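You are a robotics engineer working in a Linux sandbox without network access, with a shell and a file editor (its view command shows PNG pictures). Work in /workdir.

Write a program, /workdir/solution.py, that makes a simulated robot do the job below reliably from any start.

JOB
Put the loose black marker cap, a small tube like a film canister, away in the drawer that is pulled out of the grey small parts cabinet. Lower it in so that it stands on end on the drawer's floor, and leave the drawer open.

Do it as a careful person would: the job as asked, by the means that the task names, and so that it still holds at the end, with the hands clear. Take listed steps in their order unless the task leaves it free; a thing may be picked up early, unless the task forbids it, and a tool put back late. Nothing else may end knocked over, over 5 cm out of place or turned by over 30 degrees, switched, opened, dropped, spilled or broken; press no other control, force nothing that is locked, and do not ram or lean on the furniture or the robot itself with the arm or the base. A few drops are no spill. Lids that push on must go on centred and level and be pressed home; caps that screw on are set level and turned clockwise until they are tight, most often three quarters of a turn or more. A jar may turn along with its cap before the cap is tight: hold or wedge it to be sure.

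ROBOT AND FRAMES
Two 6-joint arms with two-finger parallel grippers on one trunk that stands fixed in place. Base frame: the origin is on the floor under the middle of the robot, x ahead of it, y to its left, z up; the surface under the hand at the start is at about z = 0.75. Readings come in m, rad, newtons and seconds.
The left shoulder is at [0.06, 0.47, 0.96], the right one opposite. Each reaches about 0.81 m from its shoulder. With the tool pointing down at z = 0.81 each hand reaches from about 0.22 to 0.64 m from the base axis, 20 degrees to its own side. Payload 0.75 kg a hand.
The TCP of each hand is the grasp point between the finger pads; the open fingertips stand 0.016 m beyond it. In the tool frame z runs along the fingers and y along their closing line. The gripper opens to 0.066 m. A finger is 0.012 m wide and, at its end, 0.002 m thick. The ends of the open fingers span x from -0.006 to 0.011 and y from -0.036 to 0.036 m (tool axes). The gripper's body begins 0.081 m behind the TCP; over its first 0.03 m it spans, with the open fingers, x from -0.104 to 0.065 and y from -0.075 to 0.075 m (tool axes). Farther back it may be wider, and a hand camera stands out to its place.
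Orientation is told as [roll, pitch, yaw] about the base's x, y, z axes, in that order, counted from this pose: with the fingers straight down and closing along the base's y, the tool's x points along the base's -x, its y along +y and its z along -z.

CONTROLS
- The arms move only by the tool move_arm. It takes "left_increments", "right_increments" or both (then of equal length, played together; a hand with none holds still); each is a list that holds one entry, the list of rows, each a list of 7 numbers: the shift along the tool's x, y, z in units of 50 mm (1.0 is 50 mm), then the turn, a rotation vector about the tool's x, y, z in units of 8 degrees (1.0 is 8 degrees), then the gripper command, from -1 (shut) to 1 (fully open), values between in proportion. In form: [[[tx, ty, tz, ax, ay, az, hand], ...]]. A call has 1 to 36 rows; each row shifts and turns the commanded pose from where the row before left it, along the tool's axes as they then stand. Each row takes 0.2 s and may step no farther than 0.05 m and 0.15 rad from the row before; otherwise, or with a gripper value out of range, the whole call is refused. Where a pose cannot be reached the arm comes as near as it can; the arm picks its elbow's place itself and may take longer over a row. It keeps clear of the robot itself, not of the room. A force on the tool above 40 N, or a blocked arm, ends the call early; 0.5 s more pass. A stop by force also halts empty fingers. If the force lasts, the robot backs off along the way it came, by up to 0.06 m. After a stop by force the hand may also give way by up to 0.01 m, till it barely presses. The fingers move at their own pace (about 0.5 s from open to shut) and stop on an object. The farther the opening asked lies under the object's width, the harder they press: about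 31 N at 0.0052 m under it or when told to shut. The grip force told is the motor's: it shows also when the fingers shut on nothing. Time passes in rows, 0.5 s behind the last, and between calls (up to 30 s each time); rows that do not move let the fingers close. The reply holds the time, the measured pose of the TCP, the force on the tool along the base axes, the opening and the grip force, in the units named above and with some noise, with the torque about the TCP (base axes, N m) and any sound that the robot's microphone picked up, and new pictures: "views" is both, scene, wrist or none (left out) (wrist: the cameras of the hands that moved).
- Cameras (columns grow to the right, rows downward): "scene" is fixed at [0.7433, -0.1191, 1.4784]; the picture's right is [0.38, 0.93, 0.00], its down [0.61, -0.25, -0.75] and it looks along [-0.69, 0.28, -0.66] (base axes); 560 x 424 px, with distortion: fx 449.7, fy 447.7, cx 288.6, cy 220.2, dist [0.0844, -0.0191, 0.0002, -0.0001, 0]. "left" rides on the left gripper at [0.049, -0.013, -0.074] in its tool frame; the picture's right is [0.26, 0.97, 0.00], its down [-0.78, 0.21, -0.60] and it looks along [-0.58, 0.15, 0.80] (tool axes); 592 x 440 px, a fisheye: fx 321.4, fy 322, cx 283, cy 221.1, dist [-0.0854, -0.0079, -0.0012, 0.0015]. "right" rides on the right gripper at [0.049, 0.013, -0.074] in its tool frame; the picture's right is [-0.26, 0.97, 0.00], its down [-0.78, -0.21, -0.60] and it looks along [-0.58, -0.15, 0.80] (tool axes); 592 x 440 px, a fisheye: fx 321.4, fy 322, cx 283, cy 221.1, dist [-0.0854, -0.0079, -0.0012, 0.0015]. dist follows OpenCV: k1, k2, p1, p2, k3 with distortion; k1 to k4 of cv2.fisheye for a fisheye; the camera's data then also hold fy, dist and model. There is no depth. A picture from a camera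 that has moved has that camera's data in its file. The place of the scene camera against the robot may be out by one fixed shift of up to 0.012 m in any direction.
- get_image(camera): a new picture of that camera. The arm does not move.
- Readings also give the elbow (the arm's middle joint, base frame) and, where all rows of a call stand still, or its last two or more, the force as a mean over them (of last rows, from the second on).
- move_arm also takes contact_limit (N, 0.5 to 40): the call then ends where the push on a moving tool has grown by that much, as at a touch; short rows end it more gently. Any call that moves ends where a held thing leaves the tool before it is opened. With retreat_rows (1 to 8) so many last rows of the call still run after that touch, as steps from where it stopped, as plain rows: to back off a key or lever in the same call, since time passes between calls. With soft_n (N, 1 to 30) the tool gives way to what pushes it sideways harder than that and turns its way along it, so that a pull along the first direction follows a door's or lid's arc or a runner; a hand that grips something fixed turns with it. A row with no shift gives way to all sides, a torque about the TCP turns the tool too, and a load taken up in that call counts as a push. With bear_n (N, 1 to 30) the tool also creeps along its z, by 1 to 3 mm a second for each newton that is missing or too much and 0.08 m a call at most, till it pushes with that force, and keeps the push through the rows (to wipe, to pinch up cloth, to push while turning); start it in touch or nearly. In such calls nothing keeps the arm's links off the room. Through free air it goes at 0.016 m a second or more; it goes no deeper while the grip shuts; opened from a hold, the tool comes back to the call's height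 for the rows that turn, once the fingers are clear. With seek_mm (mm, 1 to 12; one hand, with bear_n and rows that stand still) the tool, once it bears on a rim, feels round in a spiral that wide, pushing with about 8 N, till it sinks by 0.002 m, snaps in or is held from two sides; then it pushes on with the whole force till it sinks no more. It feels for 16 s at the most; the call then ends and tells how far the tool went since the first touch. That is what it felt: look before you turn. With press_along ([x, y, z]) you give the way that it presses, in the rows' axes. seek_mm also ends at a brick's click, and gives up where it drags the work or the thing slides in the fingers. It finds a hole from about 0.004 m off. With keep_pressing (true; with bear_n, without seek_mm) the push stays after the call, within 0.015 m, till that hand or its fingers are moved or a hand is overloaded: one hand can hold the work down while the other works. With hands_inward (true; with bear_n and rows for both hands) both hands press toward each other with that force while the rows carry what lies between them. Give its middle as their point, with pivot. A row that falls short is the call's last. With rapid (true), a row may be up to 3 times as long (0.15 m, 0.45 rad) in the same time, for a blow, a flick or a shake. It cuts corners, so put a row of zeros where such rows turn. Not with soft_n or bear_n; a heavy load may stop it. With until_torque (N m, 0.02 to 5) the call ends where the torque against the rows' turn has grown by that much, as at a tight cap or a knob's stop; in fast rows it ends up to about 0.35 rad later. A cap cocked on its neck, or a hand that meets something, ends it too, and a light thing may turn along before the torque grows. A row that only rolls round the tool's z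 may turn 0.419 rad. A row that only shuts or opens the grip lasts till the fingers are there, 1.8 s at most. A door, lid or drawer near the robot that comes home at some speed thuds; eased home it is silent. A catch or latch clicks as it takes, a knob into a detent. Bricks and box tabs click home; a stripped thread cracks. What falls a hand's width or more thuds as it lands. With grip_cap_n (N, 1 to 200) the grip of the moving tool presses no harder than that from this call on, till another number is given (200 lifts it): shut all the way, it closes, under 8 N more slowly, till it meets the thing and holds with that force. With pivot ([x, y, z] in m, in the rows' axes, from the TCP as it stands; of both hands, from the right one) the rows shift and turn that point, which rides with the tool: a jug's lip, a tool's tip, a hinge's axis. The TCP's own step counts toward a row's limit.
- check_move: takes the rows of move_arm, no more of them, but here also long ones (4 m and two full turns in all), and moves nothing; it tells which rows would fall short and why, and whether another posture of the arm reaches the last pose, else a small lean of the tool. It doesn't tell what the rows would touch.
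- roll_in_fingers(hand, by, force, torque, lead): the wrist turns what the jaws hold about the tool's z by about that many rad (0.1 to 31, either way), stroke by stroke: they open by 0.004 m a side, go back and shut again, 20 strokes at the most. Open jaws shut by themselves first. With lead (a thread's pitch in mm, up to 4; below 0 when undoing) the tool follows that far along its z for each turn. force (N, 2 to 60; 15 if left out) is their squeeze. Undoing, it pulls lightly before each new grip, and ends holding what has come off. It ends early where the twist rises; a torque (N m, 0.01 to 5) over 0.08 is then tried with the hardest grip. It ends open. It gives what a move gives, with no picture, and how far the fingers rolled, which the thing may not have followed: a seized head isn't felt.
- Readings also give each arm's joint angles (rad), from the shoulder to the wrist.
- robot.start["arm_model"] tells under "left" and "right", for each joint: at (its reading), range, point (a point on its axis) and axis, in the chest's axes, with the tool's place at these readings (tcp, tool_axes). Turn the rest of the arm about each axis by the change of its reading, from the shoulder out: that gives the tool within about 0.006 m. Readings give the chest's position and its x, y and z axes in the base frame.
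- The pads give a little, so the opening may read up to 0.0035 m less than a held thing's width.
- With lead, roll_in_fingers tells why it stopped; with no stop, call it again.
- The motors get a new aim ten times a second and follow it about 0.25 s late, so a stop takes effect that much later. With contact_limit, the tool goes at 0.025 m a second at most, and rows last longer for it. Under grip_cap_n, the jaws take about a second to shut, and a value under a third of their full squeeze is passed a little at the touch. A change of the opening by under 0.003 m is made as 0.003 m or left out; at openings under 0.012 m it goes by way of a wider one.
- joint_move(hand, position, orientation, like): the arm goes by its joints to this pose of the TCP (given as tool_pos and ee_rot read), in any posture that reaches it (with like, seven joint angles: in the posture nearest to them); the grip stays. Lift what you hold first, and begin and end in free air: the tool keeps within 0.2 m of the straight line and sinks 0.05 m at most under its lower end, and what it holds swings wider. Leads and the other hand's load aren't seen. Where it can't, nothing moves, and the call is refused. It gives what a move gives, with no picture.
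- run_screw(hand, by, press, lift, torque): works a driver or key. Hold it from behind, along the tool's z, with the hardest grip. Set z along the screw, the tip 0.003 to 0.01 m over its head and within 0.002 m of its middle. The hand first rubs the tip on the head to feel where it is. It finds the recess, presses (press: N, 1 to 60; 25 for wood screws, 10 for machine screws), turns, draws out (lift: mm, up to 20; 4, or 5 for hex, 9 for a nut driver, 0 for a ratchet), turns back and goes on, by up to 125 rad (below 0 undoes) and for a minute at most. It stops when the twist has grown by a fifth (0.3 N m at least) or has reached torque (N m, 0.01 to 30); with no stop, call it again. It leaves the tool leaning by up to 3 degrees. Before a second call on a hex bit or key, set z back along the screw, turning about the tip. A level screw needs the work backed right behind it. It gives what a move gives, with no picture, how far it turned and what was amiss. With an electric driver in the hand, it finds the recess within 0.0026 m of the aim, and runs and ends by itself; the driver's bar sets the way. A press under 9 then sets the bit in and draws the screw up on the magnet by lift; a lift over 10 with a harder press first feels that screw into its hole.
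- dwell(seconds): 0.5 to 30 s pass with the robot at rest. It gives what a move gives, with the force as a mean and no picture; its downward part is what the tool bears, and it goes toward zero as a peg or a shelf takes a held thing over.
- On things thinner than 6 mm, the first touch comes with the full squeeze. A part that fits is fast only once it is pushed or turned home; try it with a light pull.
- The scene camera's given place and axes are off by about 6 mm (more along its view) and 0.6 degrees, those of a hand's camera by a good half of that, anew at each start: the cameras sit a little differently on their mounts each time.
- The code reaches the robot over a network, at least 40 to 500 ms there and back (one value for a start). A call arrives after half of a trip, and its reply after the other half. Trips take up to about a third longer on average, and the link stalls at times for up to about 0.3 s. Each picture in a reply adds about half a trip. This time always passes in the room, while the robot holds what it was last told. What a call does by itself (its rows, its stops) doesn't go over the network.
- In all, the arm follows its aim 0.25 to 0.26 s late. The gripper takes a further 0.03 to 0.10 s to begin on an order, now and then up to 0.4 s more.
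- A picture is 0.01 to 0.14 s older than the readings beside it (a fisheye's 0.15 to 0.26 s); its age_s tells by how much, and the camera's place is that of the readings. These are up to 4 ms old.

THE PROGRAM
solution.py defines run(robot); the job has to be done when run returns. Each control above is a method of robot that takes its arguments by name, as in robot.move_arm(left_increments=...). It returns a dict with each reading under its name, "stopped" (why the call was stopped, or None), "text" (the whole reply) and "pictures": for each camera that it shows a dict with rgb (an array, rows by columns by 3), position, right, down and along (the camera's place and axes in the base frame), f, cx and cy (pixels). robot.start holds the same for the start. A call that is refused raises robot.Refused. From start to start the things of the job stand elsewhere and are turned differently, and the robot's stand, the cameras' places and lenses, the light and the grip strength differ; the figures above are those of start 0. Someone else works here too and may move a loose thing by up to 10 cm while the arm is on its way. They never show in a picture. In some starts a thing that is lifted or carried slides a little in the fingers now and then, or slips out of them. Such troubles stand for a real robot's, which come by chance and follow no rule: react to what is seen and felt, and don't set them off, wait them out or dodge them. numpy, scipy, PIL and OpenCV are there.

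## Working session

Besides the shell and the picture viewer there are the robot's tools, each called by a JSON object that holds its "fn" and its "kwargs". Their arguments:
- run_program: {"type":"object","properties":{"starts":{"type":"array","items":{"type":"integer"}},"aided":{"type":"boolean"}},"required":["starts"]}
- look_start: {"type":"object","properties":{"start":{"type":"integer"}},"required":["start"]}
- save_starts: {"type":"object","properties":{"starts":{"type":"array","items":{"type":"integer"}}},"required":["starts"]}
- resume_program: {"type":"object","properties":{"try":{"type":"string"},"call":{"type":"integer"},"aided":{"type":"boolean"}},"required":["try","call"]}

Start 0 reads:
time: 0.0
left_tool_pos: [0.3033, 0.1844, 1.1028]
left_ee_rot: [0.009, 0.007, -0.002]
left_ft_force: [0.1, -0.3, 0.5]
left_moment: [0.0, 0.01, 0.02]
left_grip_width: 0.0661
left_finger_force: 0.1
left_joint angles: [0.866, 0.073, 0.0, 1.337, 0.0, 1.744, 0.864]
left_elbow: [0.1128, 0.408, 1.255]
right_tool_pos: [0.2876, -0.0417, 1.1017]
right_ee_rot: [-0.012, 0.005, 0.0]
right_ft_force: [0.1, 1.4, 2.3]
right_moment: [-0.01, 0.03, 0.03]
right_grip_width: 0.0661
right_finger_force: 0.0
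right_joint angles: [1.082, 0.579, 0.0, 0.569, 0.0, 2.007, 1.082]
right_elbow: [0.16, -0.2809, 1.1779]
chest position: [0.0001, -0.0001, 0.9599]
chest axes: [[1.0, 0.0, 0.0], [0.0, 1.0, 0.0], [0.0, 0.0, 1.0]]
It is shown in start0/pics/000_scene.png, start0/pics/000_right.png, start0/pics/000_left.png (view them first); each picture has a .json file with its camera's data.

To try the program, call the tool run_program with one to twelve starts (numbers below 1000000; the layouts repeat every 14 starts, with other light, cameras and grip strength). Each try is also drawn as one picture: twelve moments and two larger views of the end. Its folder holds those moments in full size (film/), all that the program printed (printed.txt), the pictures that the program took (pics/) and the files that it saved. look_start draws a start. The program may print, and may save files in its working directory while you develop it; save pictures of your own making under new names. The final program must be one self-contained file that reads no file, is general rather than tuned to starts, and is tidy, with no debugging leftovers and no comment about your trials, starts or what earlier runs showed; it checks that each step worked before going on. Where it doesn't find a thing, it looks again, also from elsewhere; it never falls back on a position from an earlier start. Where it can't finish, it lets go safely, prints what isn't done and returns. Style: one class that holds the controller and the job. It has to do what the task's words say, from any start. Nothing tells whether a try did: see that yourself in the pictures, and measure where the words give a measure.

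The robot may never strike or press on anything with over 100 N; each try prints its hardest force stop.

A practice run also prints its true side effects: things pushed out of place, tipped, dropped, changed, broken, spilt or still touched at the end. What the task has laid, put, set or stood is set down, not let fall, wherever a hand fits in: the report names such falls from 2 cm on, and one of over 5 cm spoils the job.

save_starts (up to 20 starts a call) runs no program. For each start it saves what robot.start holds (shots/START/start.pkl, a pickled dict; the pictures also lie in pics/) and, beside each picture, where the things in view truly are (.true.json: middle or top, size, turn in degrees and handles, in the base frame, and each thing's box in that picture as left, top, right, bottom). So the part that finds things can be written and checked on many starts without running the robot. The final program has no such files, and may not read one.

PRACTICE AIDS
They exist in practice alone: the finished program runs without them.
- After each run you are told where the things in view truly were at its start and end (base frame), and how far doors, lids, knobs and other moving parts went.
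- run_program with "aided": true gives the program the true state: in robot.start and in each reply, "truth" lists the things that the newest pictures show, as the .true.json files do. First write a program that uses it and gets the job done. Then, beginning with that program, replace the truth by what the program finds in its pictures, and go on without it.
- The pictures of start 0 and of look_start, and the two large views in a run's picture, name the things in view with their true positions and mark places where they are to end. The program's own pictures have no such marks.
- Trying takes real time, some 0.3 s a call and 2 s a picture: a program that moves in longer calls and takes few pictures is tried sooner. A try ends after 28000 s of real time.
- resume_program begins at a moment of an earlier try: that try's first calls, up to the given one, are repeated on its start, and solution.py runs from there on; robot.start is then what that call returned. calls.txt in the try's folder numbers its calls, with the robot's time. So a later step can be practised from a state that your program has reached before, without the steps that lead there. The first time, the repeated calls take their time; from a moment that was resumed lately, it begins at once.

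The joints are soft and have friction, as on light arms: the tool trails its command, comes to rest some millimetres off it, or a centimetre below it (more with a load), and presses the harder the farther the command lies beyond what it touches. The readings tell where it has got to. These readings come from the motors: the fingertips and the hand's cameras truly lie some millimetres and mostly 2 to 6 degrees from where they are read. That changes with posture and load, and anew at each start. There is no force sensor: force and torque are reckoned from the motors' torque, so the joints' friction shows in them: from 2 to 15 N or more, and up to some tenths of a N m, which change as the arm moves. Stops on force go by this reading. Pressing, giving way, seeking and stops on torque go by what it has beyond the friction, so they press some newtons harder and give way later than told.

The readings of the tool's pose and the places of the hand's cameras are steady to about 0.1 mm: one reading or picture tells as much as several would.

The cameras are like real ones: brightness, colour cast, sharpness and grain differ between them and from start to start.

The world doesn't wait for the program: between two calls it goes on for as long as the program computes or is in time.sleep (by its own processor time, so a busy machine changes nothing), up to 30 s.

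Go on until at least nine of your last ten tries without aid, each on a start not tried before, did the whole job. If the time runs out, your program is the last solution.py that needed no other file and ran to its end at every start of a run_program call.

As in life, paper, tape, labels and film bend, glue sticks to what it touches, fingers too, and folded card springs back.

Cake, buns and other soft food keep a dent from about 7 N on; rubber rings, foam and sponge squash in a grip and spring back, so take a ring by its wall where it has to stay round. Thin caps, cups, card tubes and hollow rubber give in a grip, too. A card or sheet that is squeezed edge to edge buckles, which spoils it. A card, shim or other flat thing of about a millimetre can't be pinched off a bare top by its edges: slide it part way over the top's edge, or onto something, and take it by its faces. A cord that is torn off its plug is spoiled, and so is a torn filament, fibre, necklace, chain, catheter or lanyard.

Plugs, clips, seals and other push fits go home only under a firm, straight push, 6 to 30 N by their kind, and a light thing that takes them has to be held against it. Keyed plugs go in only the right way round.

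```bash
cd /workdir; ls -laR . | head -50; cat start0/pics/*.json; python3 -c "import cv2, scipy, numpy; print(cv2.__version__, scipy.__version__, numpy.__version__)"; nproc; free -g
```

```text
.:
total 16
drwxr-xr-x  4 agent agent 4096 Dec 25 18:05 .
drwxr-xr-x 22 root  root  4096 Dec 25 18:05 ..
drwxr-xr-x  2 agent agent 4096 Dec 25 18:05 pics
drwxr-xr-x  3 agent agent 4096 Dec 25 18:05 start0

./pics:
total 8
drwxr-xr-x 2 agent agent 4096 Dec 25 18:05 .
drwxr-xr-x 4 agent agent 4096 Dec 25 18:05 ..

./start0:
total 12
drwxr-xr-x 3 agent agent 4096 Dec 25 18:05 .
drwxr-xr-x 4 agent agent 4096 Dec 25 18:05 ..
drwxr-xr-x 2 agent agent 4096 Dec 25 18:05 pics

./start0/pics:
total 1040
drwxr-xr-x 2 agent agent   4096 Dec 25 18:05 .
drwxr-xr-x 3 agent agent   4096 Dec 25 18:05 ..
-rw-r--r-- 1 agent agent    272 Jan  1  1970 000_left.json
-rw-r--r-- 1 agent agent 331657 Jan  1  1970 000_left.png
-rw-r--r-- 1 agent agent    277 Jan  1  1970 000_right.json
-rw-r--r-- 1 agent agent 385605 Jan  1  1970 000_right.png
-rw-r--r-- 1 agent agent    275 Jan  1  1970 000_scene.json
-rw-r--r-- 1 agent agent 320168 Jan  1  1970 000_scene.png
{"position": [0.256, 0.1718, 1.1762], "right": [-0.2551, 0.9668, 0.0113], "down": [0.7807, 0.199, 0.5924], "along": [0.5705, 0.16, -0.8056], "f": 321.4, "cx": 283.0, "cy": 221.1, "fy": 322.0, "dist": [-0.0854, -0.0079, -0.0012, 0.0015], "model": "fisheye", "age_s": 0.196}{"position": [0.2385, -0.0285, 1.1759], "right": [0.256, 0.9666, -0.0134], "down": [0.7797, -0.1983, 0.594], "along": [0.5714, -0.1624, -0.8044], "f": 321.4, "cx": 283.0, "cy": 221.1, "fy": 322.0, "dist": [-0.0854, -0.0079, -0.0012, 0.0015], "model": "fisheye", "age_s": 0.242}{"position": [0.7433, -0.1191, 1.4784], "right": [0.3762, 0.9265, 0.0], "down": [0.6129, -0.2488, -0.75], "along":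 [-0.6949, 0.2822, -0.6615], "f": 449.7, "cx": 288.6, "cy": 220.2, "fy": 447.7, "dist": [0.0844, -0.0191, 0.0002, -0.0001, 0], "model": "radial", "age_s": 0.096}4.12.0 1.16.1 2.3.5
2
               total        used        free      shared  buff/cache   available
Mem:               3           0           3           0           0           3
Swap:              0           0           0
```

View /workdir/start0/pics/000_scene.png

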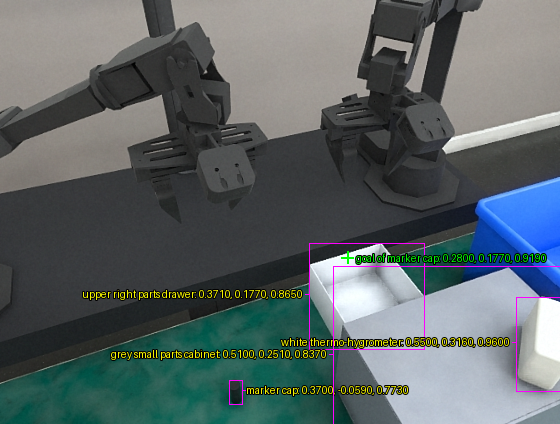

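View /workdir/start0/pics/000_right.png

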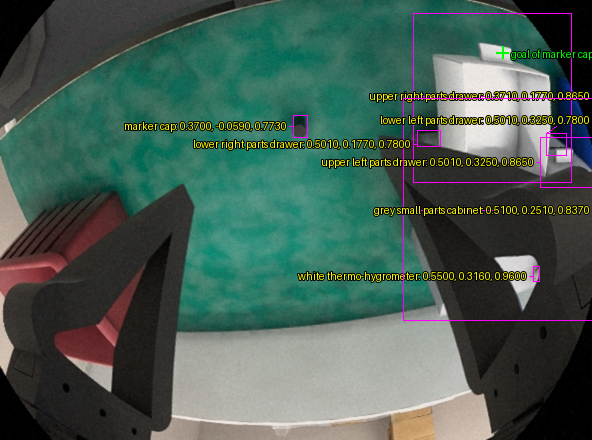

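View /workdir/start0/pics/000_left.png

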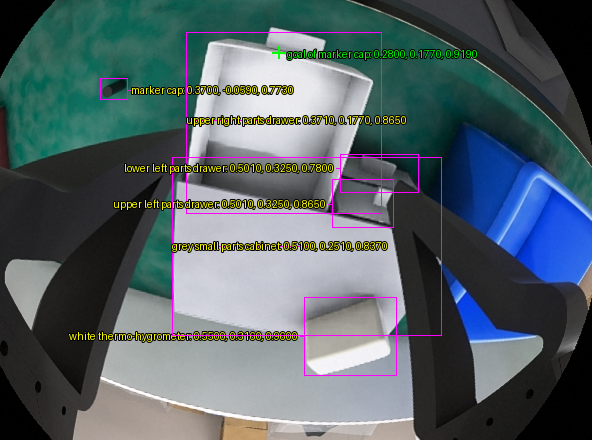

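{"fn": "save_starts", "kwargs": {"starts": [0,1,2,3,4,5,6,7,8,9,10,11,12,13,14,15,16,17,18,19]}}

```text
shots/0: start.pkl, pics/000_scene.true.json, pics/000_right.true.json, pics/000_left.true.json
shots/1: start.pkl, pics/000_scene.true.json, pics/000_right.true.json, pics/000_left.true.json
shots/2: start.pkl, pics/000_scene.true.json, pics/000_right.true.json, pics/000_left.true.json
shots/3: start.pkl, pics/000_scene.true.json, pics/000_right.true.json, pics/000_left.true.json
shots/4: start.pkl, pics/000_scene.true.json, pics/000_right.true.json, pics/000_left.true.json
shots/5: start.pkl, pics/000_scene.true.json, pics/000_right.true.json, pics/000_left.true.json
shots/6: start.pkl, pics/000_scene.true.json, pics/000_right.true.json, pics/000_left.true.json
shots/7: start.pkl, pics/000_scene.true.json, pics/000_right.true.json, pics/000_left.true.json
shots/8: start.pkl, pics/000_scene.true.json, pics/000_right.true.json, pics/000_left.true.json
shots/9: start.pkl, pics/000_scene.true.json, pics/000_right.true.json, pics/000_left.true.json
shots/10: start.pkl, pics/000_scene.true.json, pics/000_right.true.json, pics/000_left.true.json
shots/11: start.pkl, pics/000_scene.true.json, pics/000_right.true.json, pics/000_left.true.json
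shots/12: start.pkl, pics/000_scene.true.json, pics/000_right.true.json, pics/000_left.true.json
shots/13: start.pkl, pics/000_scene.true.json, pics/000_right.true.json, pics/000_left.true.json
shots/14: start.pkl, pics/000_scene.true.json, pics/000_right.true.json, pics/000_left.true.json
shots/15: start.pkl, pics/000_scene.true.json, pics/000_right.true.json, pics/000_left.true.json
shots/16: start.pkl, pics/000_scene.true.json, pics/000_right.true.json, pics/000_left.true.json
shots/17: start.pkl, pics/000_scene.true.json, pics/000_right.true.json, pics/000_left.true.json
shots/18: start.pkl, pics/000_scene.true.json, pics/000_right.true.json, pics/000_left.true.json
shots/19: start.pkl, pics/000_scene.true.json, pics/000_right.true.json, pics/000_left.true.json
```

```bash
cd /workdir; ls shots/0 shots/0/pics; cat shots/0/pics/000_scene.true.json; echo; cat shots/0/pics/000_left.true.json; echo; python3 -c "
import pickle
d=pickle.load(open('shots/0/start.pkl','rb'))
for k,v in d.items():
    if k=='pictures':
        for c,p in v.items(): print(c,{a:(b if a!='rgb' else b.shape) for a,b in p.items()})
    else: print(k,repr(v))
"
```

```text
shots/0:
pics
start.pkl

shots/0/pics:
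000_left.json
000_left.png
000_left.true.json
000_right.json
000_right.png
000_right.true.json
000_scene.json
000_scene.png
000_scene.true.json
{"time_s": 0.0, "things": [{"name": "marker cap", "centre": [0.37, -0.059, 0.773], "size": [0.018, 0.018, 0.046], "yaw": 90.0, "tilt": 0, "foot_top_z": [0.75, 0.796], "box": [229, 380, 242, 404]}, {"name": "upper right parts drawer", "centre": [0.371, 0.177, 0.865], "moves": "slides", "axis": [-1.0, 0.0, 0.0], "now": 0.13, "shut_open": [0.0, 0.14], "box": [309, 243, 424, 349]}, {"name": "white thermo-hygrometer", "centre": [0.55, 0.316, 0.96], "size": [0.095, 0.04, 0.07], "yaw": 132.0, "tilt": 0, "foot_top_z": [0.925, 0.995], "box": [516, 297, 574, 391]}, {"name": "upper left parts drawer", "centre": [0.501, 0.325, 0.865], "moves": "slides", "axis": [-1.0, 0.0, 0.0], "now": 0.0, "shut_open": [0.0, 0.14]}, {"name": "grey small parts cabinet", "centre": [0.51, 0.251, 0.837], "size": [0.3, 0.2, 0.175], "yaw": 90.0, "tilt": 0, "foot_top_z": [0.75, 0.925], "box": [333, 266, 594, 448]}, {"name": "lower right parts drawer", "centre": [0.501, 0.177, 0.78], "moves": "slides", "axis": [-1.0, 0.0, 0.0], "now": 0.0, "shut_open": [0.0, 0.14]}, {"name": "lower left parts drawer", "centre": [0.501, 0.325, 0.78], "moves": "slides", "axis": [-1.0, 0.0, 0.0], "now": 0.0, "shut_open": [0.0, 0.14]}]}
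{"time_s": 0.0, "things": [{"name": "marker cap", "centre": [0.37, -0.059, 0.773], "size": [0.018, 0.018, 0.046], "yaw": 90.0, "tilt": 0, "foot_top_z": [0.75, 0.796], "box": [100, 78, 127, 99]}, {"name": "upper right parts drawer", "centre": [0.371, 0.177, 0.865], "moves": "slides", "axis": [-1.0, 0.0, 0.0], "now": 0.13, "shut_open": [0.0, 0.14], "box": [186, 32, 381, 213]}, {"name": "white thermo-hygrometer", "centre": [0.55, 0.316, 0.96], "size": [0.095, 0.04, 0.07], "yaw": 132.0, "tilt": 0, "foot_top_z": [0.925, 0.995], "box": [304, 297, 396, 375]}, {"name": "upper left parts drawer", "centre": [0.501, 0.325, 0.865], "moves": "slides", "axis": [-1.0, 0.0, 0.0], "now": 0.0, "shut_open": [0.0, 0.14], "box": [332, 179, 393, 227]}, {"name": "grey small parts cabinet", "centre": [0.51, 0.251, 0.837], "size": [0.3, 0.2, 0.175], "yaw": 90.0, "tilt": 0, "foot_top_z": [0.75, 0.925], "box": [172, 157, 441, 335]}, {"name": "lower right parts drawer", "centre": [0.501, 0.177, 0.78], "moves": "slides", "axis": [-1.0, 0.0, 0.0], "now": 0.0, "shut_open": [0.0, 0.14]}, {"name": "lower left parts drawer", "centre": [0.501, 0.325, 0.78], "moves": "slides", "axis": [-1.0, 0.0, 0.0], "now": 0.0, "shut_open": [0.0, 0.14], "box": [340, 154, 418, 192]}]}
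stopped None
text 'time: 0.0\nleft_tool_pos: [0.3033, 0.1844, 1.1028]\nleft_ee_rot: [0.009, 0.007, -0.002]\nleft_ft_force: [0.1, -0.3, 0.5]\nleft_moment: [0.0, 0.01, 0.02]\nleft_grip_width: 0.0661\nleft_finger_force: 0.1\nleft_joint angles: [0.866, 0.073, 0.0, 1.337, 0.0, 1.744, 0.864]\nleft_elbow: [0.1128, 0.408, 1.255]\nright_tool_pos: [0.2876, -0.0417, 1.1017]\nright_ee_rot: [-0.012, 0.005, 0.0]\nright_ft_force: [0.1, 1.4, 2.3]\nright_moment: [-0.01, 0.03, 0.03]\nright_grip_width: 0.0661\nright_finger_force: 0.0\nright_joint angles: [1.082, 0.579, 0.0, 0.569, 0.0, 2.007, 1.082]\nright_elbow: [0.16, -0.2809, 1.1779]\nchest position: [0.0001, -0.0001, 0.9599]\nchest axes: [[1.0, 0.0, 0.0], [0.0, 1.0, 0.0], [0.0, 0.0, 1.0]]'
time 0.0
left_tool_pos [0.3033, 0.1844, 1.1028]
left_ee_rot [0.009, 0.007, -0.002]
left_ft_force [0.1, -0.3, 0.5]
left_moment [0.0, 0.01, 0.02]
left_grip_width 0.0661
left_finger_force 0.1
left_joint angles [0.866, 0.073, 0.0, 1.337, 0.0, 1.744, 0.864]
left_elbow [0.1128, 0.408, 1.255]
right_tool_pos [0.2876, -0.0417, 1.1017]
right_ee_rot [-0.012, 0.005, 0.0]
right_ft_force [0.1, 1.4, 2.3]
right_moment [-0.01, 0.03, 0.03]
right_grip_width 0.0661
right_finger_force 0.0
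right_joint angles [1.082, 0.579, 0.0, 0.569, 0.0, 2.007, 1.082]
right_elbow [0.16, -0.2809, 1.1779]
chest position [0.0001, -0.0001, 0.9599]
chest axes [[1.0, 0.0, 0.0], [0.0, 1.0, 0.0], [0.0, 0.0, 1.0]]
scene {'position': array([ 0.7433, -0.1191,  1.4784]), 'right': array([0.3762, 0.9265, 0.    ]), 'down': array([ 0.6129, -0.2488, -0.75  ]), 'along': array([-0.6949,  0.2822, -0.6615]), 'f': 449.7, 'cx': 288.6, 'cy': 220.2, 'fy': 447.7, 'dist': array([ 0.0844, -0.0191,  0.0002, -0.0001,  0.    ]), 'model': 'radial', 'age_s': 0.096, 'rgb': (424, 560, 3)}
right {'position': array([ 0.2385, -0.0285,  1.1759]), 'right': array([ 0.256 ,  0.9666, -0.0134]), 'down': array([ 0.7797, -0.1983,  0.594 ]), 'along': array([ 0.5714, -0.1624, -0.8044]), 'f': 321.4, 'cx': 283.0, 'cy': 221.1, 'fy': 322.0, 'dist': array([-0.0854, -0.0079, -0.0012,  0.0015]), 'model': 'fisheye', 'age_s': 0.242, 'rgb': (440, 592, 3)}
left {'position': array([0.256 , 0.1718, 1.1762]), 'right': array([-0.2551,  0.9668,  0.0113]), 'down': array([0.7807, 0.199 , 0.5924]), 'along': array([ 0.5705,  0.16  , -0.8056]), 'f': 321.4, 'cx': 283.0, 'cy': 221.1, 'fy': 322.0, 'dist': array([-0.0854, -0.0079, -0.0012,  0.0015]), 'model': 'fisheye', 'age_s': 0.196, 'rgb': (440, 592, 3)}
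arm_model {'left': {'at': [0.86603, 0.07348, 0.0, 1.33762, -0.00052, 1.74271, 0.86359], 'range': [[-3.05433, 3.05433], [-1.81514, 1.22173], [0.0, 0.0], [0.03491, 3.10669], [-3.05433, 3.05433], [-1.8326, 2.19911], [-3.05433, 3.05433]], 'point': [[0.06, 0.47, -0.048], [0.06, 0.47, 0.0], [0.06, 0.47, 0.0], [0.1128, 0.408, 0.2948], [0.2407, 0.2576, 0.3266], [0.3047, 0.1824, 0.3425], [0.3039, 0.1834, 0.2378]], 'axis': [[0.0, 0.0, -1.0], [0.7617, 0.6479, 0.0], [0.0, 0.0, 0.0], [0.7617, 0.6479, 0.0], [-0.6396, 0.752, -0.159], [0.7617, 0.6479, 0.0005], [0.0076, -0.0096, 0.9999]], 'slides': [False, False, False, False, False, False, False], 'tcp': [0.3032, 0.1843, 0.1428], 'tool_axes': [[-1.0, 0.0015, 0.0068], [0.0015, 1.0, 0.0096], [-0.0068, 0.0096, -0.9999]]}, 'right': {'at': [1.08228, 0.57927, 0.0, 0.5695, -0.00017, 2.00643, 1.08176], 'range': [[-3.05433, 3.05433], [-1.81514, 1.22173], [0.0, 0.0], [0.03491, 3.10669], [-3.05433, 3.05433], [-1.8326, 2.19911], [-3.05433, 3.05433]], 'point': [[0.06, -0.47, -0.0481], [0.06, -0.47, 0.0], [0.06, -0.47, 0.0], [0.1605, -0.281, 0.2185], [0.2461, -0.1199, 0.3004], [0.2889, -0.0393, 0.3414], [0.2882, -0.0406, 0.2366]], 'axis': [[0.0, 0.0, 1.0], [-0.883, 0.4693, 0.0], [0.0, 0.0, 0.0], [-0.883, 0.4693, 0.0], [0.4281, 0.8055, 0.4097], [-0.883, 0.4694, -0.0002], [-0.0062, -0.0121, -0.9999]], 'slides': [False, False, False, False, False, False, False], 'tcp': [0.2877, -0.0417, 0.1417], 'tool_axes': [[-1.0, 0.0003, 0.0054], [0.0003, 0.9999, -0.0121], [-0.0054, -0.0121, -0.9999]]}}
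```

```bash
cd /workdir; mkdir -p my; cat > my/montage.py <<'E'
import pickle,numpy as np,cv2,sys
def mont(ims,cols):
    h=max(i.shape[0] for i in ims);w=max(i.shape[1] for i in ims)
    rows=(len(ims)+cols-1)//cols
    o=np.zeros((rows*h,cols*w,3),np.uint8)
    for k,i in enumerate(ims):
        o[k//cols*h:k//cols*h+i.shape[0],k%cols*w:k%cols*w+i.shape[1]]=i
    return o
if __name__=='__main__':
  for a in range(0,20,4):
    ims=[]
    for s in range(a,a+4):
        d=pickle.load(open(f'shots/{s}/start.pkl','rb'))
        for c in ['scene','left','right']:
            im=d['pictures'][c]['rgb'][:,:,::-1].copy()
            cv2.putText(im,f'{s} {c}',(5,20),0,0.7,(0,255,255),2)
            ims.append(im)
    cv2.imwrite(f'my/m{a}.png',mont(ims,3))
E
python3 my/montage.py
```

```text
(no output)
```

View /workdir/my/m0.png

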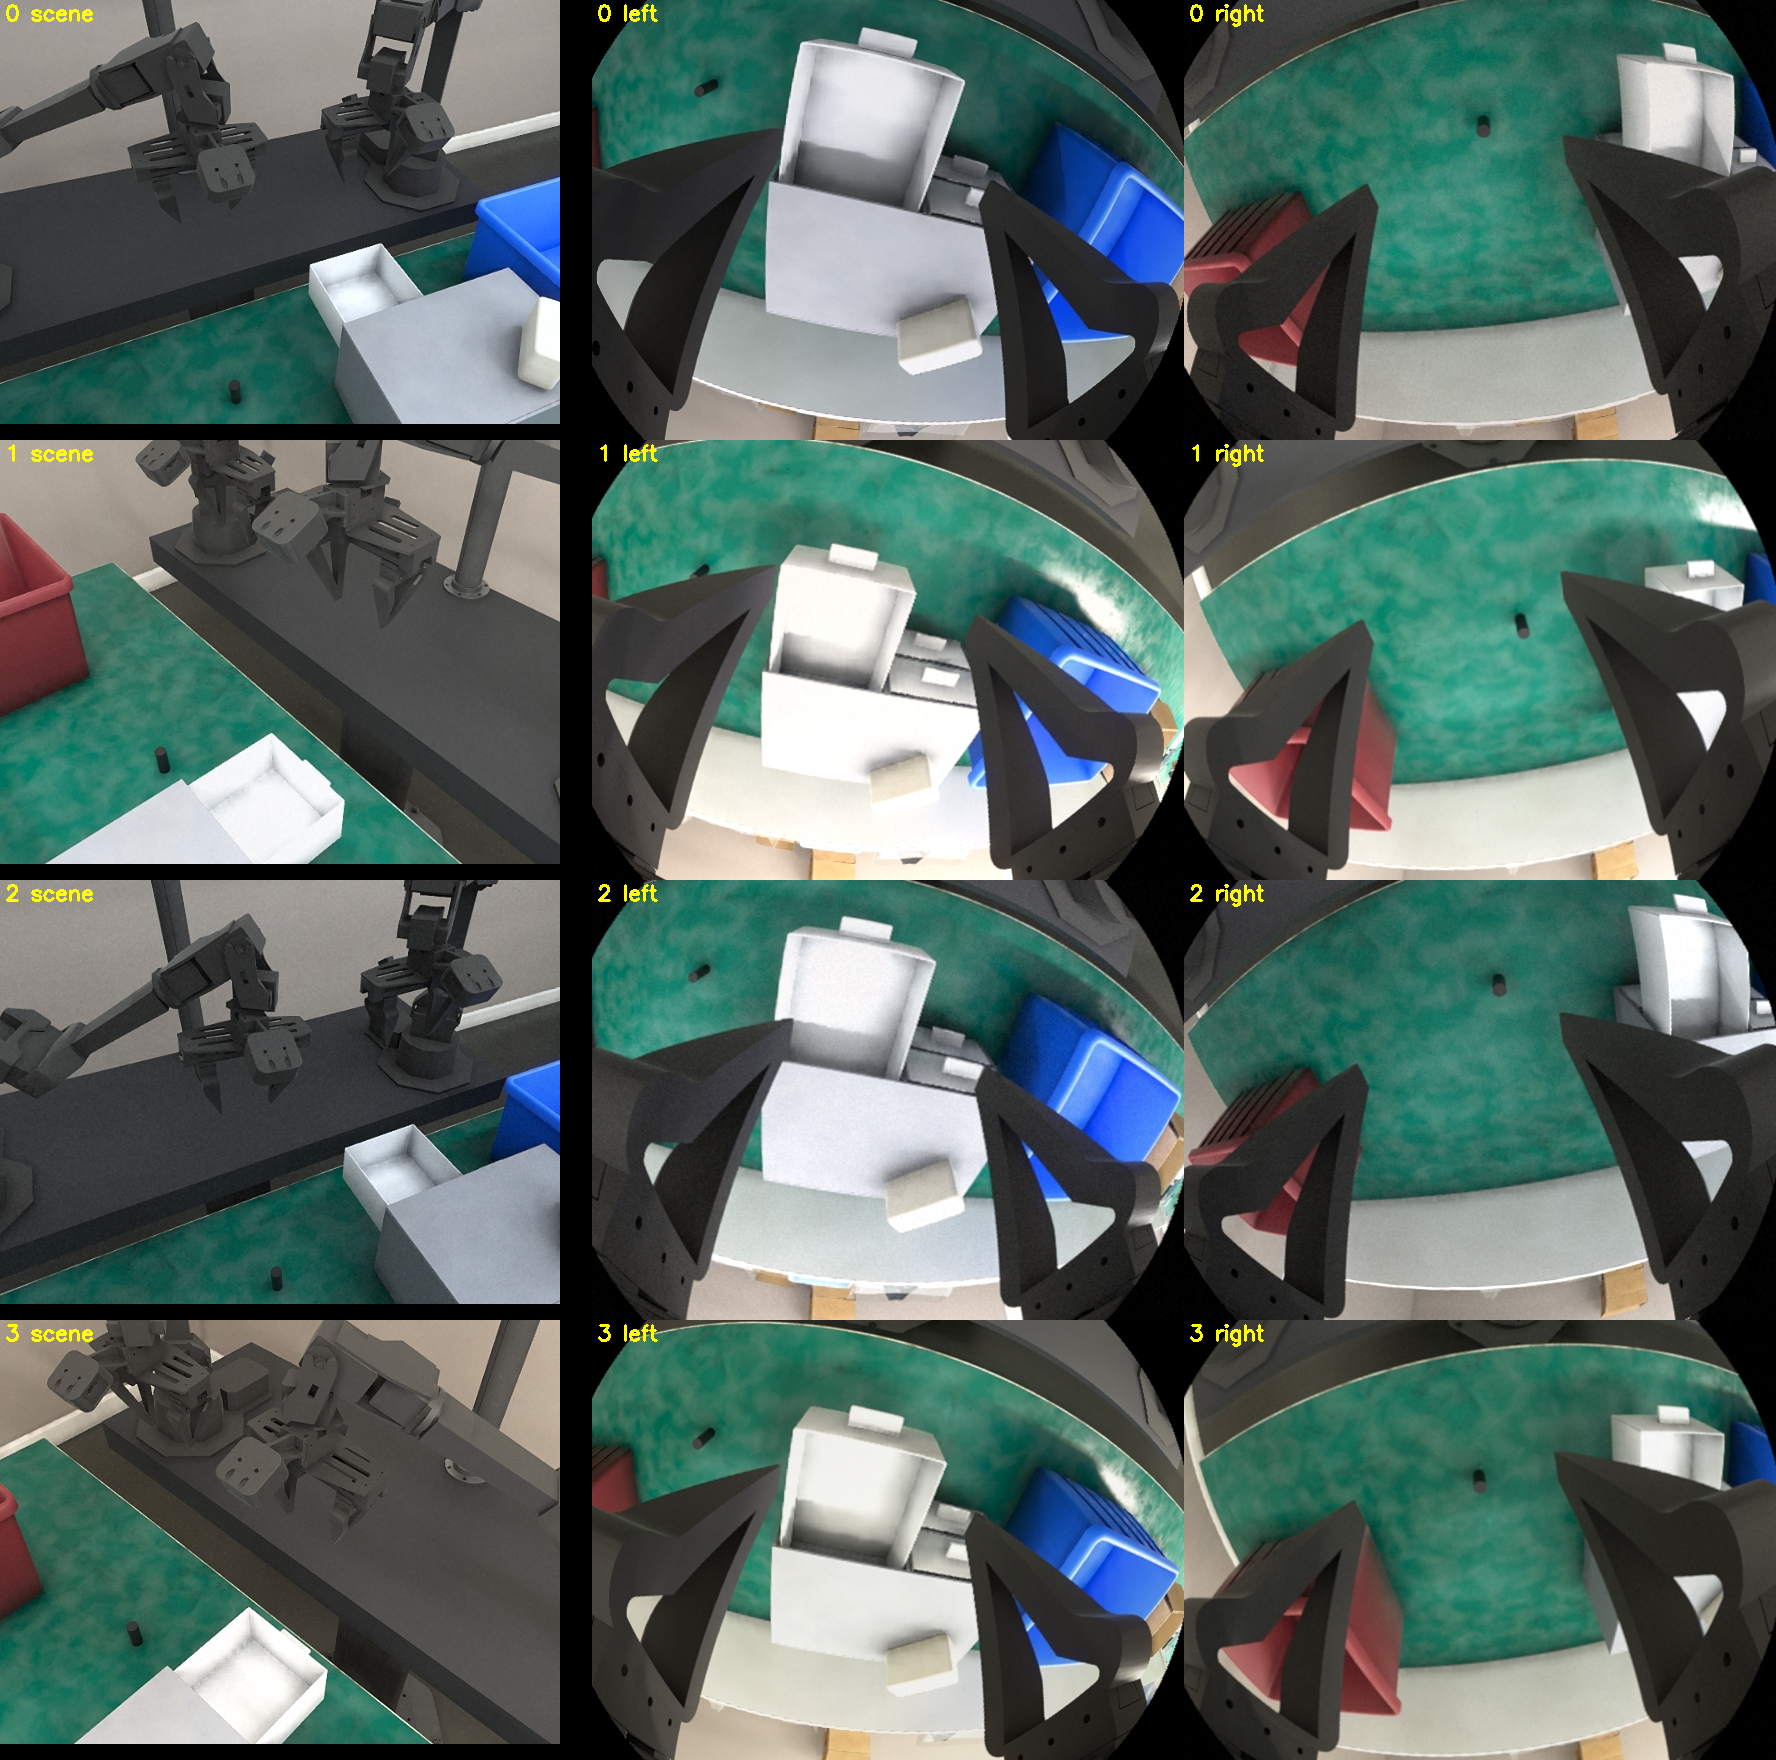

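View /workdir/my/m4.png

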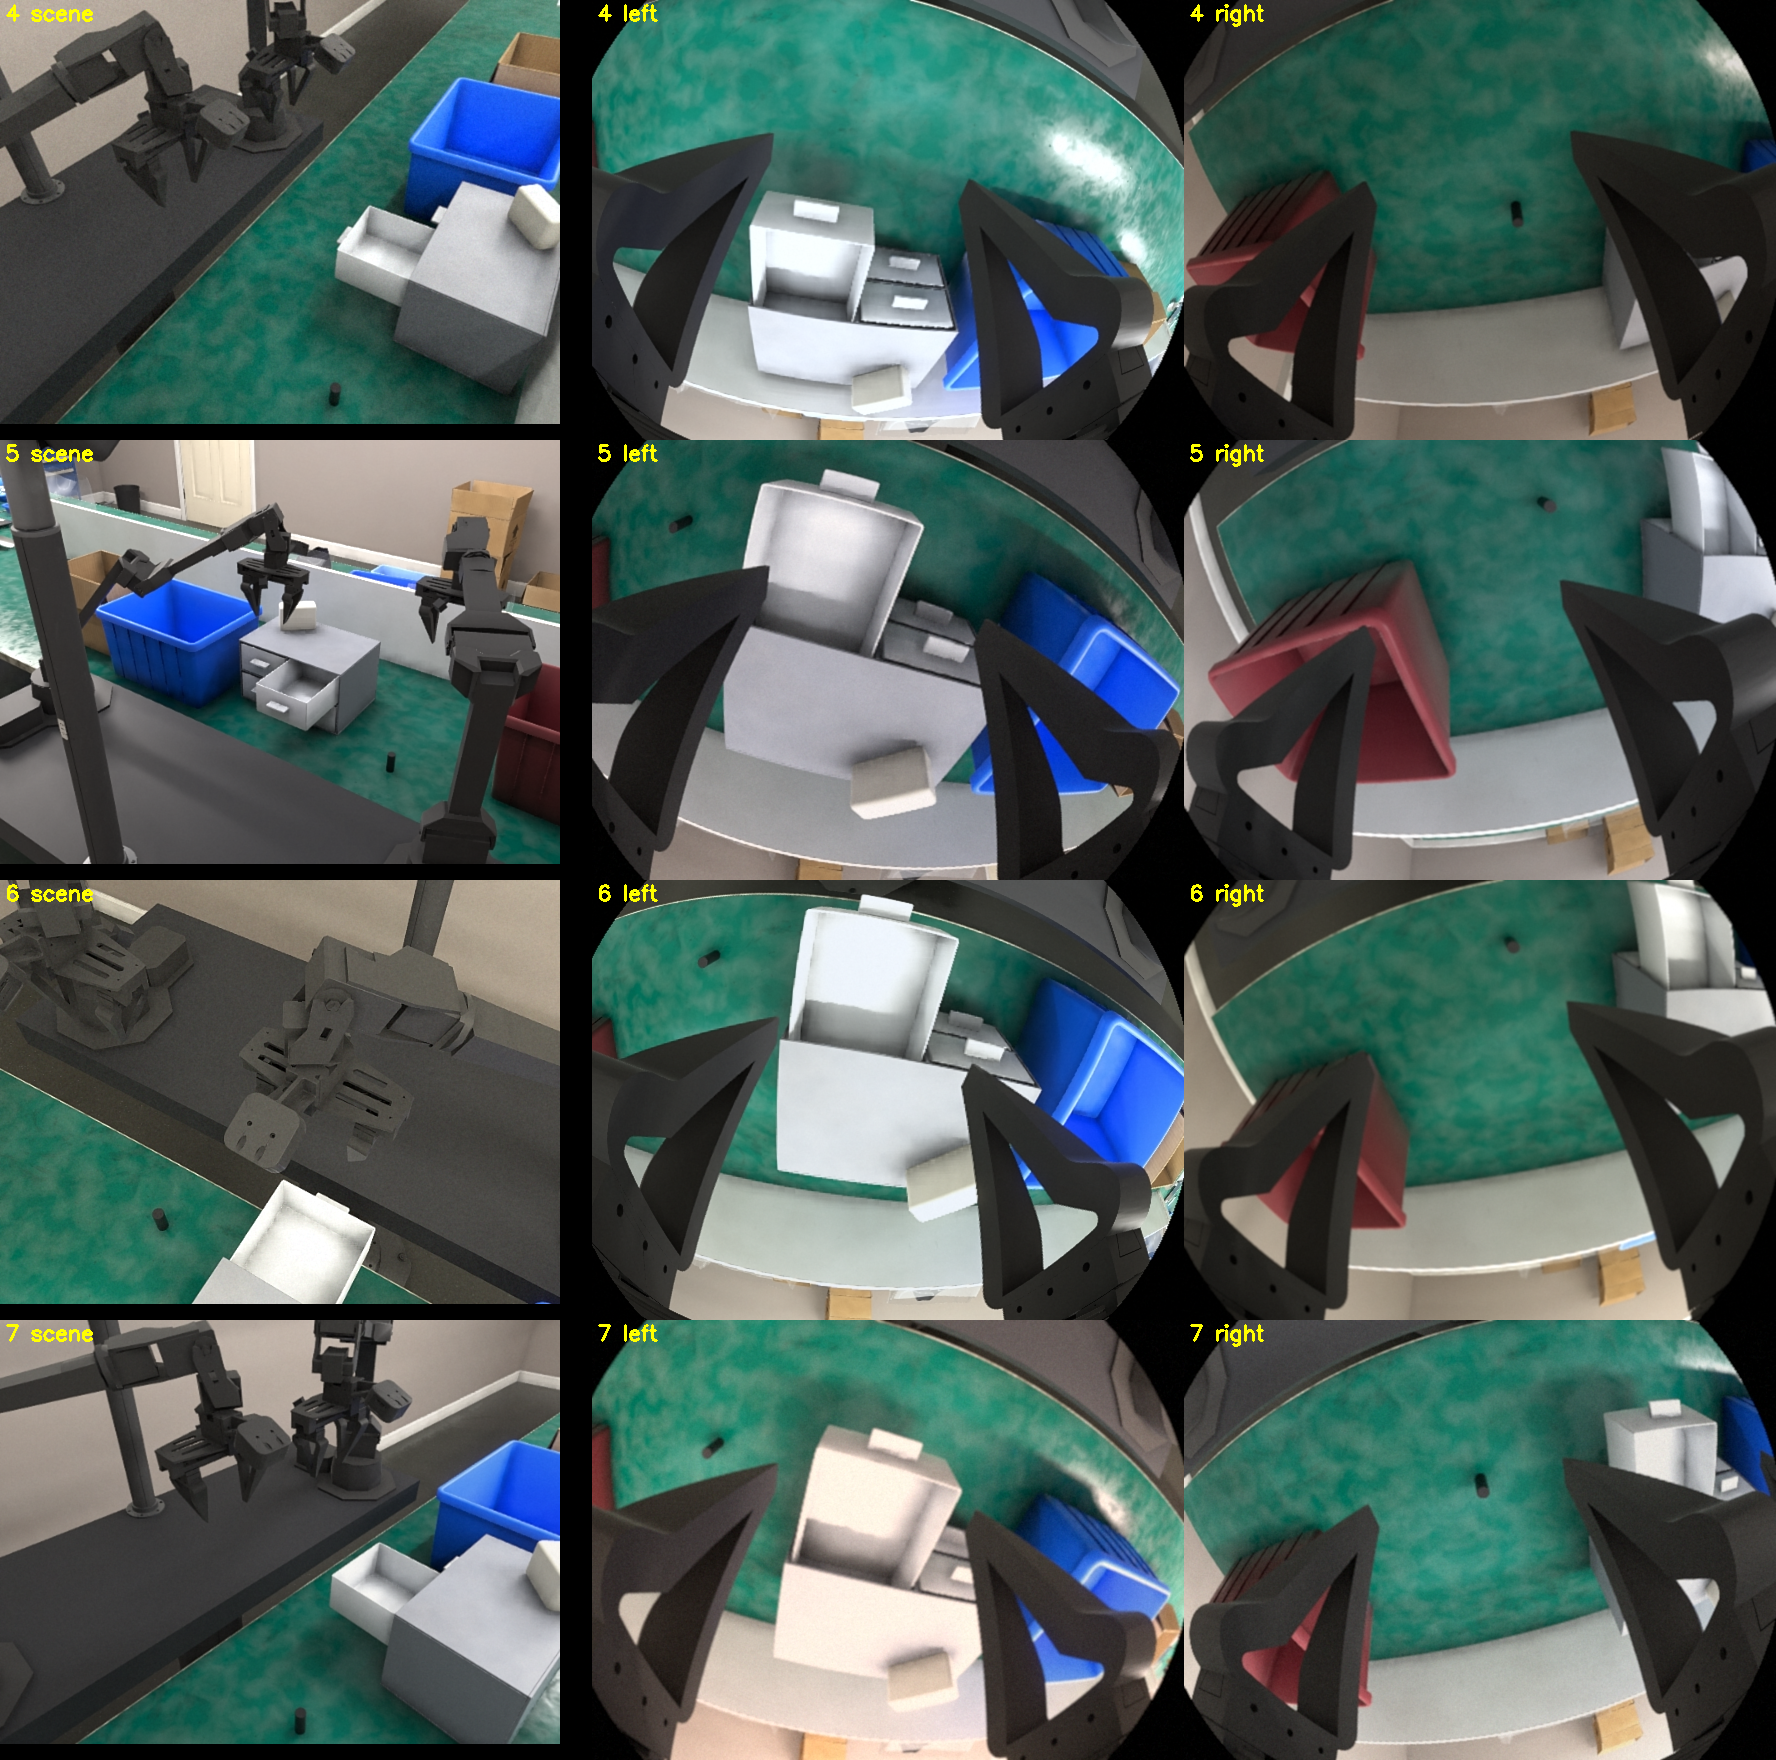

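```bash
cd /workdir; cat > my/truths.py <<'E'
import json,pickle,sys,glob
for s in sorted(int(p.split('/')[1]) for p in glob.glob('shots/*')):
    T={}
    for c in ['scene','left','right']:
        for t in json.load(open(f'shots/{s}/pics/000_{c}.true.json'))['things']:
            T.setdefault(t['name'],t).setdefault('seen',[])
            if 'box' in t: T[t['name']]['seen'].append(c[0])
    d=pickle.load(open(f'shots/{s}/start.pkl','rb'))
    print('==',s,d['left_tool_pos'],d['right_tool_pos'],d['pictures']['scene']['position'], d['chest position'])
    for n,t in T.items():
        if 'drawer' in n and t['now']==0: continue
        print('   ',n,t['centre'],t.get('size',''),t.get('yaw',''),t.get('tilt',''),t.get('axis',''),t.get('now',''),t['seen'])
E
python3 my/truths.py
```

```text
== 0 [0.3033, 0.1844, 1.1028] [0.2876, -0.0417, 1.1017] [ 0.7433 -0.1191  1.4784] [0.0001, -0.0001, 0.9599]
    marker cap [0.37, -0.059, 0.773] [0.018, 0.018, 0.046] 90.0 0   ['s', 'l', 'r']
    upper right parts drawer [0.371, 0.177, 0.865]    [-1.0, 0.0, 0.0] 0.13 ['s', 'l', 'r']
    white thermo-hygrometer [0.55, 0.316, 0.96] [0.095, 0.04, 0.07] 132.0 0   ['s', 'l', 'r']
    grey small parts cabinet [0.51, 0.251, 0.837] [0.3, 0.2, 0.175] 90.0 0   ['s', 'l', 'r']
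== 1 [0.3093, 0.1738, 1.1323] [0.2782, -0.083, 1.1026] [0.6652 0.4853 1.4671] [-0.0001, 0.0001, 0.9599]
    marker cap [0.469, -0.06, 0.773] [0.018, 0.018, 0.046] 90.0 0   ['s', 'l', 'r']
    upper right parts drawer [0.47, 0.176, 0.865]    [-1.0, 0.0, 0.0] 0.13 ['s', 'l', 'r']
    white thermo-hygrometer [0.649, 0.315, 0.96] [0.095, 0.04, 0.07] 132.0 0   ['l']
    grey small parts cabinet [0.609, 0.25, 0.837] [0.3, 0.2, 0.175] 90.0 0   ['s', 'l', 'r']
== 2 [0.2874, 0.2072, 1.128] [0.2885, -0.0326, 1.1011] [ 0.7204 -0.1632  1.4788] [0.0001, -0.0001, 0.96]
    marker cap [0.37, -0.04, 0.773] [0.018, 0.018, 0.046] 90.0 0   ['s', 'l', 'r']
    upper right parts drawer [0.371, 0.196, 0.865]    [-1.0, 0.0, 0.0] 0.13 ['s', 'l', 'r']
    white thermo-hygrometer [0.55, 0.335, 0.96] [0.095, 0.04, 0.07] 132.0 0   ['s', 'l']
    grey small parts cabinet [0.51, 0.27, 0.837] [0.3, 0.2, 0.175] 90.0 0   ['s', 'l', 'r']
== 3 [0.2885, 0.0334, 1.1019] [0.2959, -0.1949, 1.104] [0.6207 0.2944 1.5528] [-0.0003, 0.0, 0.9599]
    marker cap [0.42, -0.202, 0.773] [0.018, 0.018, 0.046] 90.0 0   ['s', 'l', 'r']
    upper right parts drawer [0.421, 0.034, 0.865]    [-1.0, 0.0, 0.0] 0.13 ['s', 'l', 'r']
    white thermo-hygrometer [0.6, 0.173, 0.96] [0.095, 0.04, 0.07] 132.0 0   ['l', 'r']
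    grey small parts cabinet [0.56, 0.108, 0.837] [0.3, 0.2, 0.175] 90.0 0   ['s', 'l', 'r']
== 4 [0.2966, 0.1939, 1.103] [0.2839, -0.0608, 1.1018] [ 0.6757 -0.4145  1.4985] [-0.0001, 0.0001, 0.9599]
    marker cap [0.553, -0.06, 0.773] [0.018, 0.018, 0.046] 90.0 0   ['s', 'r']
    upper right parts drawer [0.554, 0.176, 0.865]    [-1.0, 0.0, 0.0] 0.13 ['s', 'l', 'r']
== 5 [0.2888, 0.0307, 1.1013] [0.341, -0.3347, 1.1278] [-0.5796 -0.6148  1.6147] [0.0001, -0.0001, 0.9601]
    marker cap [0.37, -0.233, 0.773] [0.018, 0.018, 0.046] 90.0 0   ['s', 'l', 'r']
    upper right parts drawer [0.371, 0.003, 0.865]    [-1.0, 0.0, 0.0] 0.13 ['s', 'l', 'r']
    white thermo-hygrometer [0.55, 0.142, 0.96] [0.095, 0.04, 0.07] 132.0 0   ['s', 'l', 'r']
    grey small parts cabinet [0.51, 0.077, 0.837] [0.3, 0.2, 0.175] 90.0 0   ['s', 'l', 'r']
    dark red crate [0.52, -0.58, 0.86] [0.316, 0.256, 0.22] 90.0 0   ['s', 'l', 'r']
== 6 [0.2821, 0.0702, 1.1225] [0.2898, -0.2036, 1.1498] [0.5614 0.1862 1.5901] [0.0001, 0.0001, 0.9599]
    marker cap [0.341, -0.16, 0.773] [0.018, 0.018, 0.046] 90.0 0   ['s', 'l', 'r']
    upper right parts drawer [0.342, 0.076, 0.865]    [-1.0, 0.0, 0.0] 0.13 ['s', 'l', 'r']
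    white thermo-hygrometer [0.521, 0.215, 0.96] [0.095, 0.04, 0.07] 132.0 0   ['l']
    grey small parts cabinet [0.481, 0.15, 0.837] [0.3, 0.2, 0.175] 90.0 0   ['s', 'l', 'r']
== 7 [0.275, 0.0935, 1.1023] [0.267, -0.113, 1.1025] [ 0.6981 -0.4094  1.4242] [0.0002, 0.0001, 0.96]
    marker cap [0.417, -0.11, 0.773] [0.018, 0.018, 0.046] 90.0 0   ['s', 'l', 'r']
    upper right parts drawer [0.418, 0.126, 0.865]    [-1.0, 0.0, 0.0] 0.13 ['s', 'l', 'r']
    white thermo-hygrometer [0.597, 0.265, 0.96] [0.095, 0.04, 0.07] 132.0 0   ['s', 'l', 'r']
    grey small parts cabinet [0.557, 0.2, 0.837] [0.3, 0.2, 0.175] 90.0 0   ['s', 'l', 'r']
== 8 [0.2693, 0.1079, 1.102] [0.2693, -0.108, 1.1028] [0.7    0.4009 1.3707] [0.0, -0.0001, 0.9601]
    marker cap [0.37, -0.122, 0.773] [0.018, 0.018, 0.046] 90.0 0   ['s', 'l', 'r']
    upper right parts drawer [0.371, 0.114, 0.865]    [-1.0, 0.0, 0.0] 0.13 ['s', 'l', 'r']
    white thermo-hygrometer [0.55, 0.253, 0.96] [0.095, 0.04, 0.07] 132.0 0   ['l', 'r']
    grey small parts cabinet [0.51, 0.188, 0.837] [0.3, 0.2, 0.175] 90.0 0   ['s', 'l', 'r']
== 9 [0.2668, 0.1144, 1.103] [0.2772, -0.0872, 1.1024] [ 0.727  -0.4142  1.4289] [-0.0001, 0.0, 0.9599]
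    marker cap [0.455, -0.11, 0.773] [0.018, 0.018, 0.046] 90.0 0   ['s', 'l', 'r']
    upper right parts drawer [0.456, 0.126, 0.865]    [-1.0, 0.0, 0.0] 0.13 ['s', 'l', 'r']
    white thermo-hygrometer [0.635, 0.265, 0.96] [0.095, 0.04, 0.07] 132.0 0   ['s', 'l', 'r']
    grey small parts cabinet [0.595, 0.2, 0.837] [0.3, 0.2, 0.175] 90.0 0   ['s', 'l', 'r']
== 10 [0.2806, 0.2168, 1.1444] [0.3006, -0.4703, 1.1585] [ 0.9168 -0.6471  1.847 ] [-0.0001, -0.0, 0.96]
    marker cap [0.37, -0.002, 0.773] [0.018, 0.018, 0.046] 90.0 0   ['s', 'l', 'r']
    upper right parts drawer [0.371, 0.234, 0.865]    [-1.0, 0.0, 0.0] 0.13 ['s', 'l']
    white thermo-hygrometer [0.55, 0.373, 0.96] [0.095, 0.04, 0.07] 132.0 0   ['s', 'l']
    dark red crate [0.52, -0.58, 0.86] [0.316, 0.256, 0.22] 90.0 0   ['s', 'l', 'r']
    grey small parts cabinet [0.51, 0.308, 0.837] [0.3, 0.2, 0.175] 90.0 0   ['s', 'l', 'r']
== 11 [0.3095, 0.1729, 1.103] [0.2689, -0.108, 1.1026] [ 0.7893 -0.1381  1.5796] [-0.0, 0.0001, 0.9599]
    marker cap [0.503, -0.11, 0.773] [0.018, 0.018, 0.046] 90.0 0   ['s', 'l', 'r']
    upper right parts drawer [0.504, 0.126, 0.865]    [-1.0, 0.0, 0.0] 0.13 ['s', 'l', 'r']
    white thermo-hygrometer [0.683, 0.265, 0.96] [0.095, 0.04, 0.07] 132.0 0   ['s', 'l', 'r']
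    grey small parts cabinet [0.643, 0.2, 0.837] [0.3, 0.2, 0.175] 90.0 0   ['s', 'l', 'r']
== 12 [0.2629, 0.1237, 1.1034] [0.2642, -0.1205, 1.1375] [0.6346 0.5121 1.3844] [-0.0, 0.0002, 0.96]
    marker cap [0.433, -0.11, 0.773] [0.018, 0.018, 0.046] 90.0 0   ['s', 'l', 'r']
    upper right parts drawer [0.434, 0.126, 0.865]    [-1.0, 0.0, 0.0] 0.13 ['s', 'l', 'r']
    white thermo-hygrometer [0.613, 0.265, 0.96] [0.095, 0.04, 0.07] 132.0 0   ['l', 'r']
    grey small parts cabinet [0.573, 0.2, 0.837] [0.3, 0.2, 0.175] 90.0 0   ['s', 'l', 'r']
== 13 [0.3145, 0.1639, 1.1029] [0.3158, -0.1618, 1.1027] [-0.0614  0.3196  1.6081] [0.0001, 0.0001, 0.96]
    marker cap [0.39, -0.11, 0.773] [0.018, 0.018, 0.046] 90.0 0   ['s', 'l', 'r']
    upper right parts drawer [0.391, 0.126, 0.865]    [-1.0, 0.0, 0.0] 0.13 ['s', 'l', 'r']
    white thermo-hygrometer [0.57, 0.265, 0.96] [0.095, 0.04, 0.07] 132.0 0   ['s', 'l']
    grey small parts cabinet [0.53, 0.2, 0.837] [0.3, 0.2, 0.175] 90.0 0   ['s', 'l', 'r']
== 14 [0.2919, 0.2017, 1.1031] [0.2856, -0.0526, 1.102] [0.6795 0.607  1.8091] [0.0, -0.0, 0.9599]
    marker cap [0.37, -0.059, 0.773] [0.018, 0.018, 0.046] 90.0 0   ['s', 'l', 'r']
    upper right parts drawer [0.371, 0.177, 0.865]    [-1.0, 0.0, 0.0] 0.13 ['s', 'l', 'r']
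    white thermo-hygrometer [0.55, 0.316, 0.96] [0.095, 0.04, 0.07] 132.0 0   ['s', 'l']
    grey small parts cabinet [0.51, 0.251, 0.837] [0.3, 0.2, 0.175] 90.0 0   ['s', 'l', 'r']
== 15 [0.3395, 0.2456, 1.1033] [0.2845, -0.0578, 1.1024] [ 0.6417 -0.3512  1.5181] [0.0, -0.0, 0.9599]
    marker cap [0.469, -0.06, 0.773] [0.018, 0.018, 0.046] 90.0 0   ['s', 'l', 'r']
    upper right parts drawer [0.47, 0.176, 0.865]    [-1.0, 0.0, 0.0] 0.13 ['s', 'l', 'r']
    white thermo-hygrometer [0.649, 0.315, 0.96] [0.095, 0.04, 0.07] 132.0 0   ['s', 'l', 'r']
    grey small parts cabinet [0.609, 0.25, 0.837] [0.3, 0.2, 0.175] 90.0 0   ['s', 'l', 'r']
== 16 [0.3186, 0.2715, 1.1335] [0.2852, -0.0523, 1.1019] [0.9084 0.4588 1.7601] [-0.0, -0.0001, 0.9599]
    marker cap [0.37, -0.04, 0.773] [0.018, 0.018, 0.046] 90.0 0   ['s', 'l', 'r']
    upper right parts drawer [0.371, 0.196, 0.865]    [-1.0, 0.0, 0.0] 0.13 ['s', 'l', 'r']
    white thermo-hygrometer [0.55, 0.335, 0.96] [0.095, 0.04, 0.07] 132.0 0   ['s', 'l']
    grey small parts cabinet [0.51, 0.27, 0.837] [0.3, 0.2, 0.175] 90.0 0   ['s', 'l', 'r']
== 17 [0.2872, 0.0429, 1.1018] [0.3299, -0.2574, 1.104] [-0.1491 -0.4561  1.507 ] [0.0001, 0.0001, 0.96]
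    marker cap [0.42, -0.202, 0.773] [0.018, 0.018, 0.046] 90.0 0   ['s', 'l', 'r']
    upper right parts drawer [0.421, 0.034, 0.865]    [-1.0, 0.0, 0.0] 0.13 ['s', 'l', 'r']
    white thermo-hygrometer [0.6, 0.173, 0.96] [0.095, 0.04, 0.07] 132.0 0   ['s', 'l', 'r']
    grey small parts cabinet [0.56, 0.108, 0.837] [0.3, 0.2, 0.175] 90.0 0   ['s', 'l', 'r']
    dark red crate [0.57, -0.53, 0.86] [0.316, 0.256, 0.22] 90.0 0   ['l', 'r']
== 18 [0.2595, 0.1303, 1.1261] [0.3543, -0.6863, 1.0897] [ 1.2119 -0.125   1.9806] [-0.0001, -0.0001, 0.9601]
    marker cap [0.553, -0.06, 0.773] [0.018, 0.018, 0.046] 90.0 0   ['s']
    upper right parts drawer [0.554, 0.176, 0.865]    [-1.0, 0.0, 0.0] 0.13 ['s', 'l']
    dark red crate [0.52, -0.48, 0.86] [0.316, 0.256, 0.22] 90.0 0   ['s', 'l', 'r']
== 19 [0.3966, 0.4704, 1.0988] [0.333, -0.3202, 1.1039] [-0.442  -0.3057  1.4343] [0.0001, -0.0, 0.96]
    marker cap [0.37, -0.233, 0.773] [0.018, 0.018, 0.046] 90.0 0   ['s', 'r']
    upper right parts drawer [0.371, 0.003, 0.865]    [-1.0, 0.0, 0.0] 0.13 ['s', 'l', 'r']
    blue crate [0.42, 0.437, 0.852] [0.361, 0.286, 0.205] 90.0 0   ['s', 'l', 'r']
    white thermo-hygrometer [0.55, 0.142, 0.96] [0.095, 0.04, 0.07] 132.0 0   ['s', 'l']
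    small open cardboard box [0.453, 0.784, 0.867] [0.268, 0.227, 0.235] 90.0 0   ['s', 'l']
    dark red crate [0.52, -0.58, 0.86] [0.316, 0.256, 0.22] 90.0 0   ['s', 'r']
```

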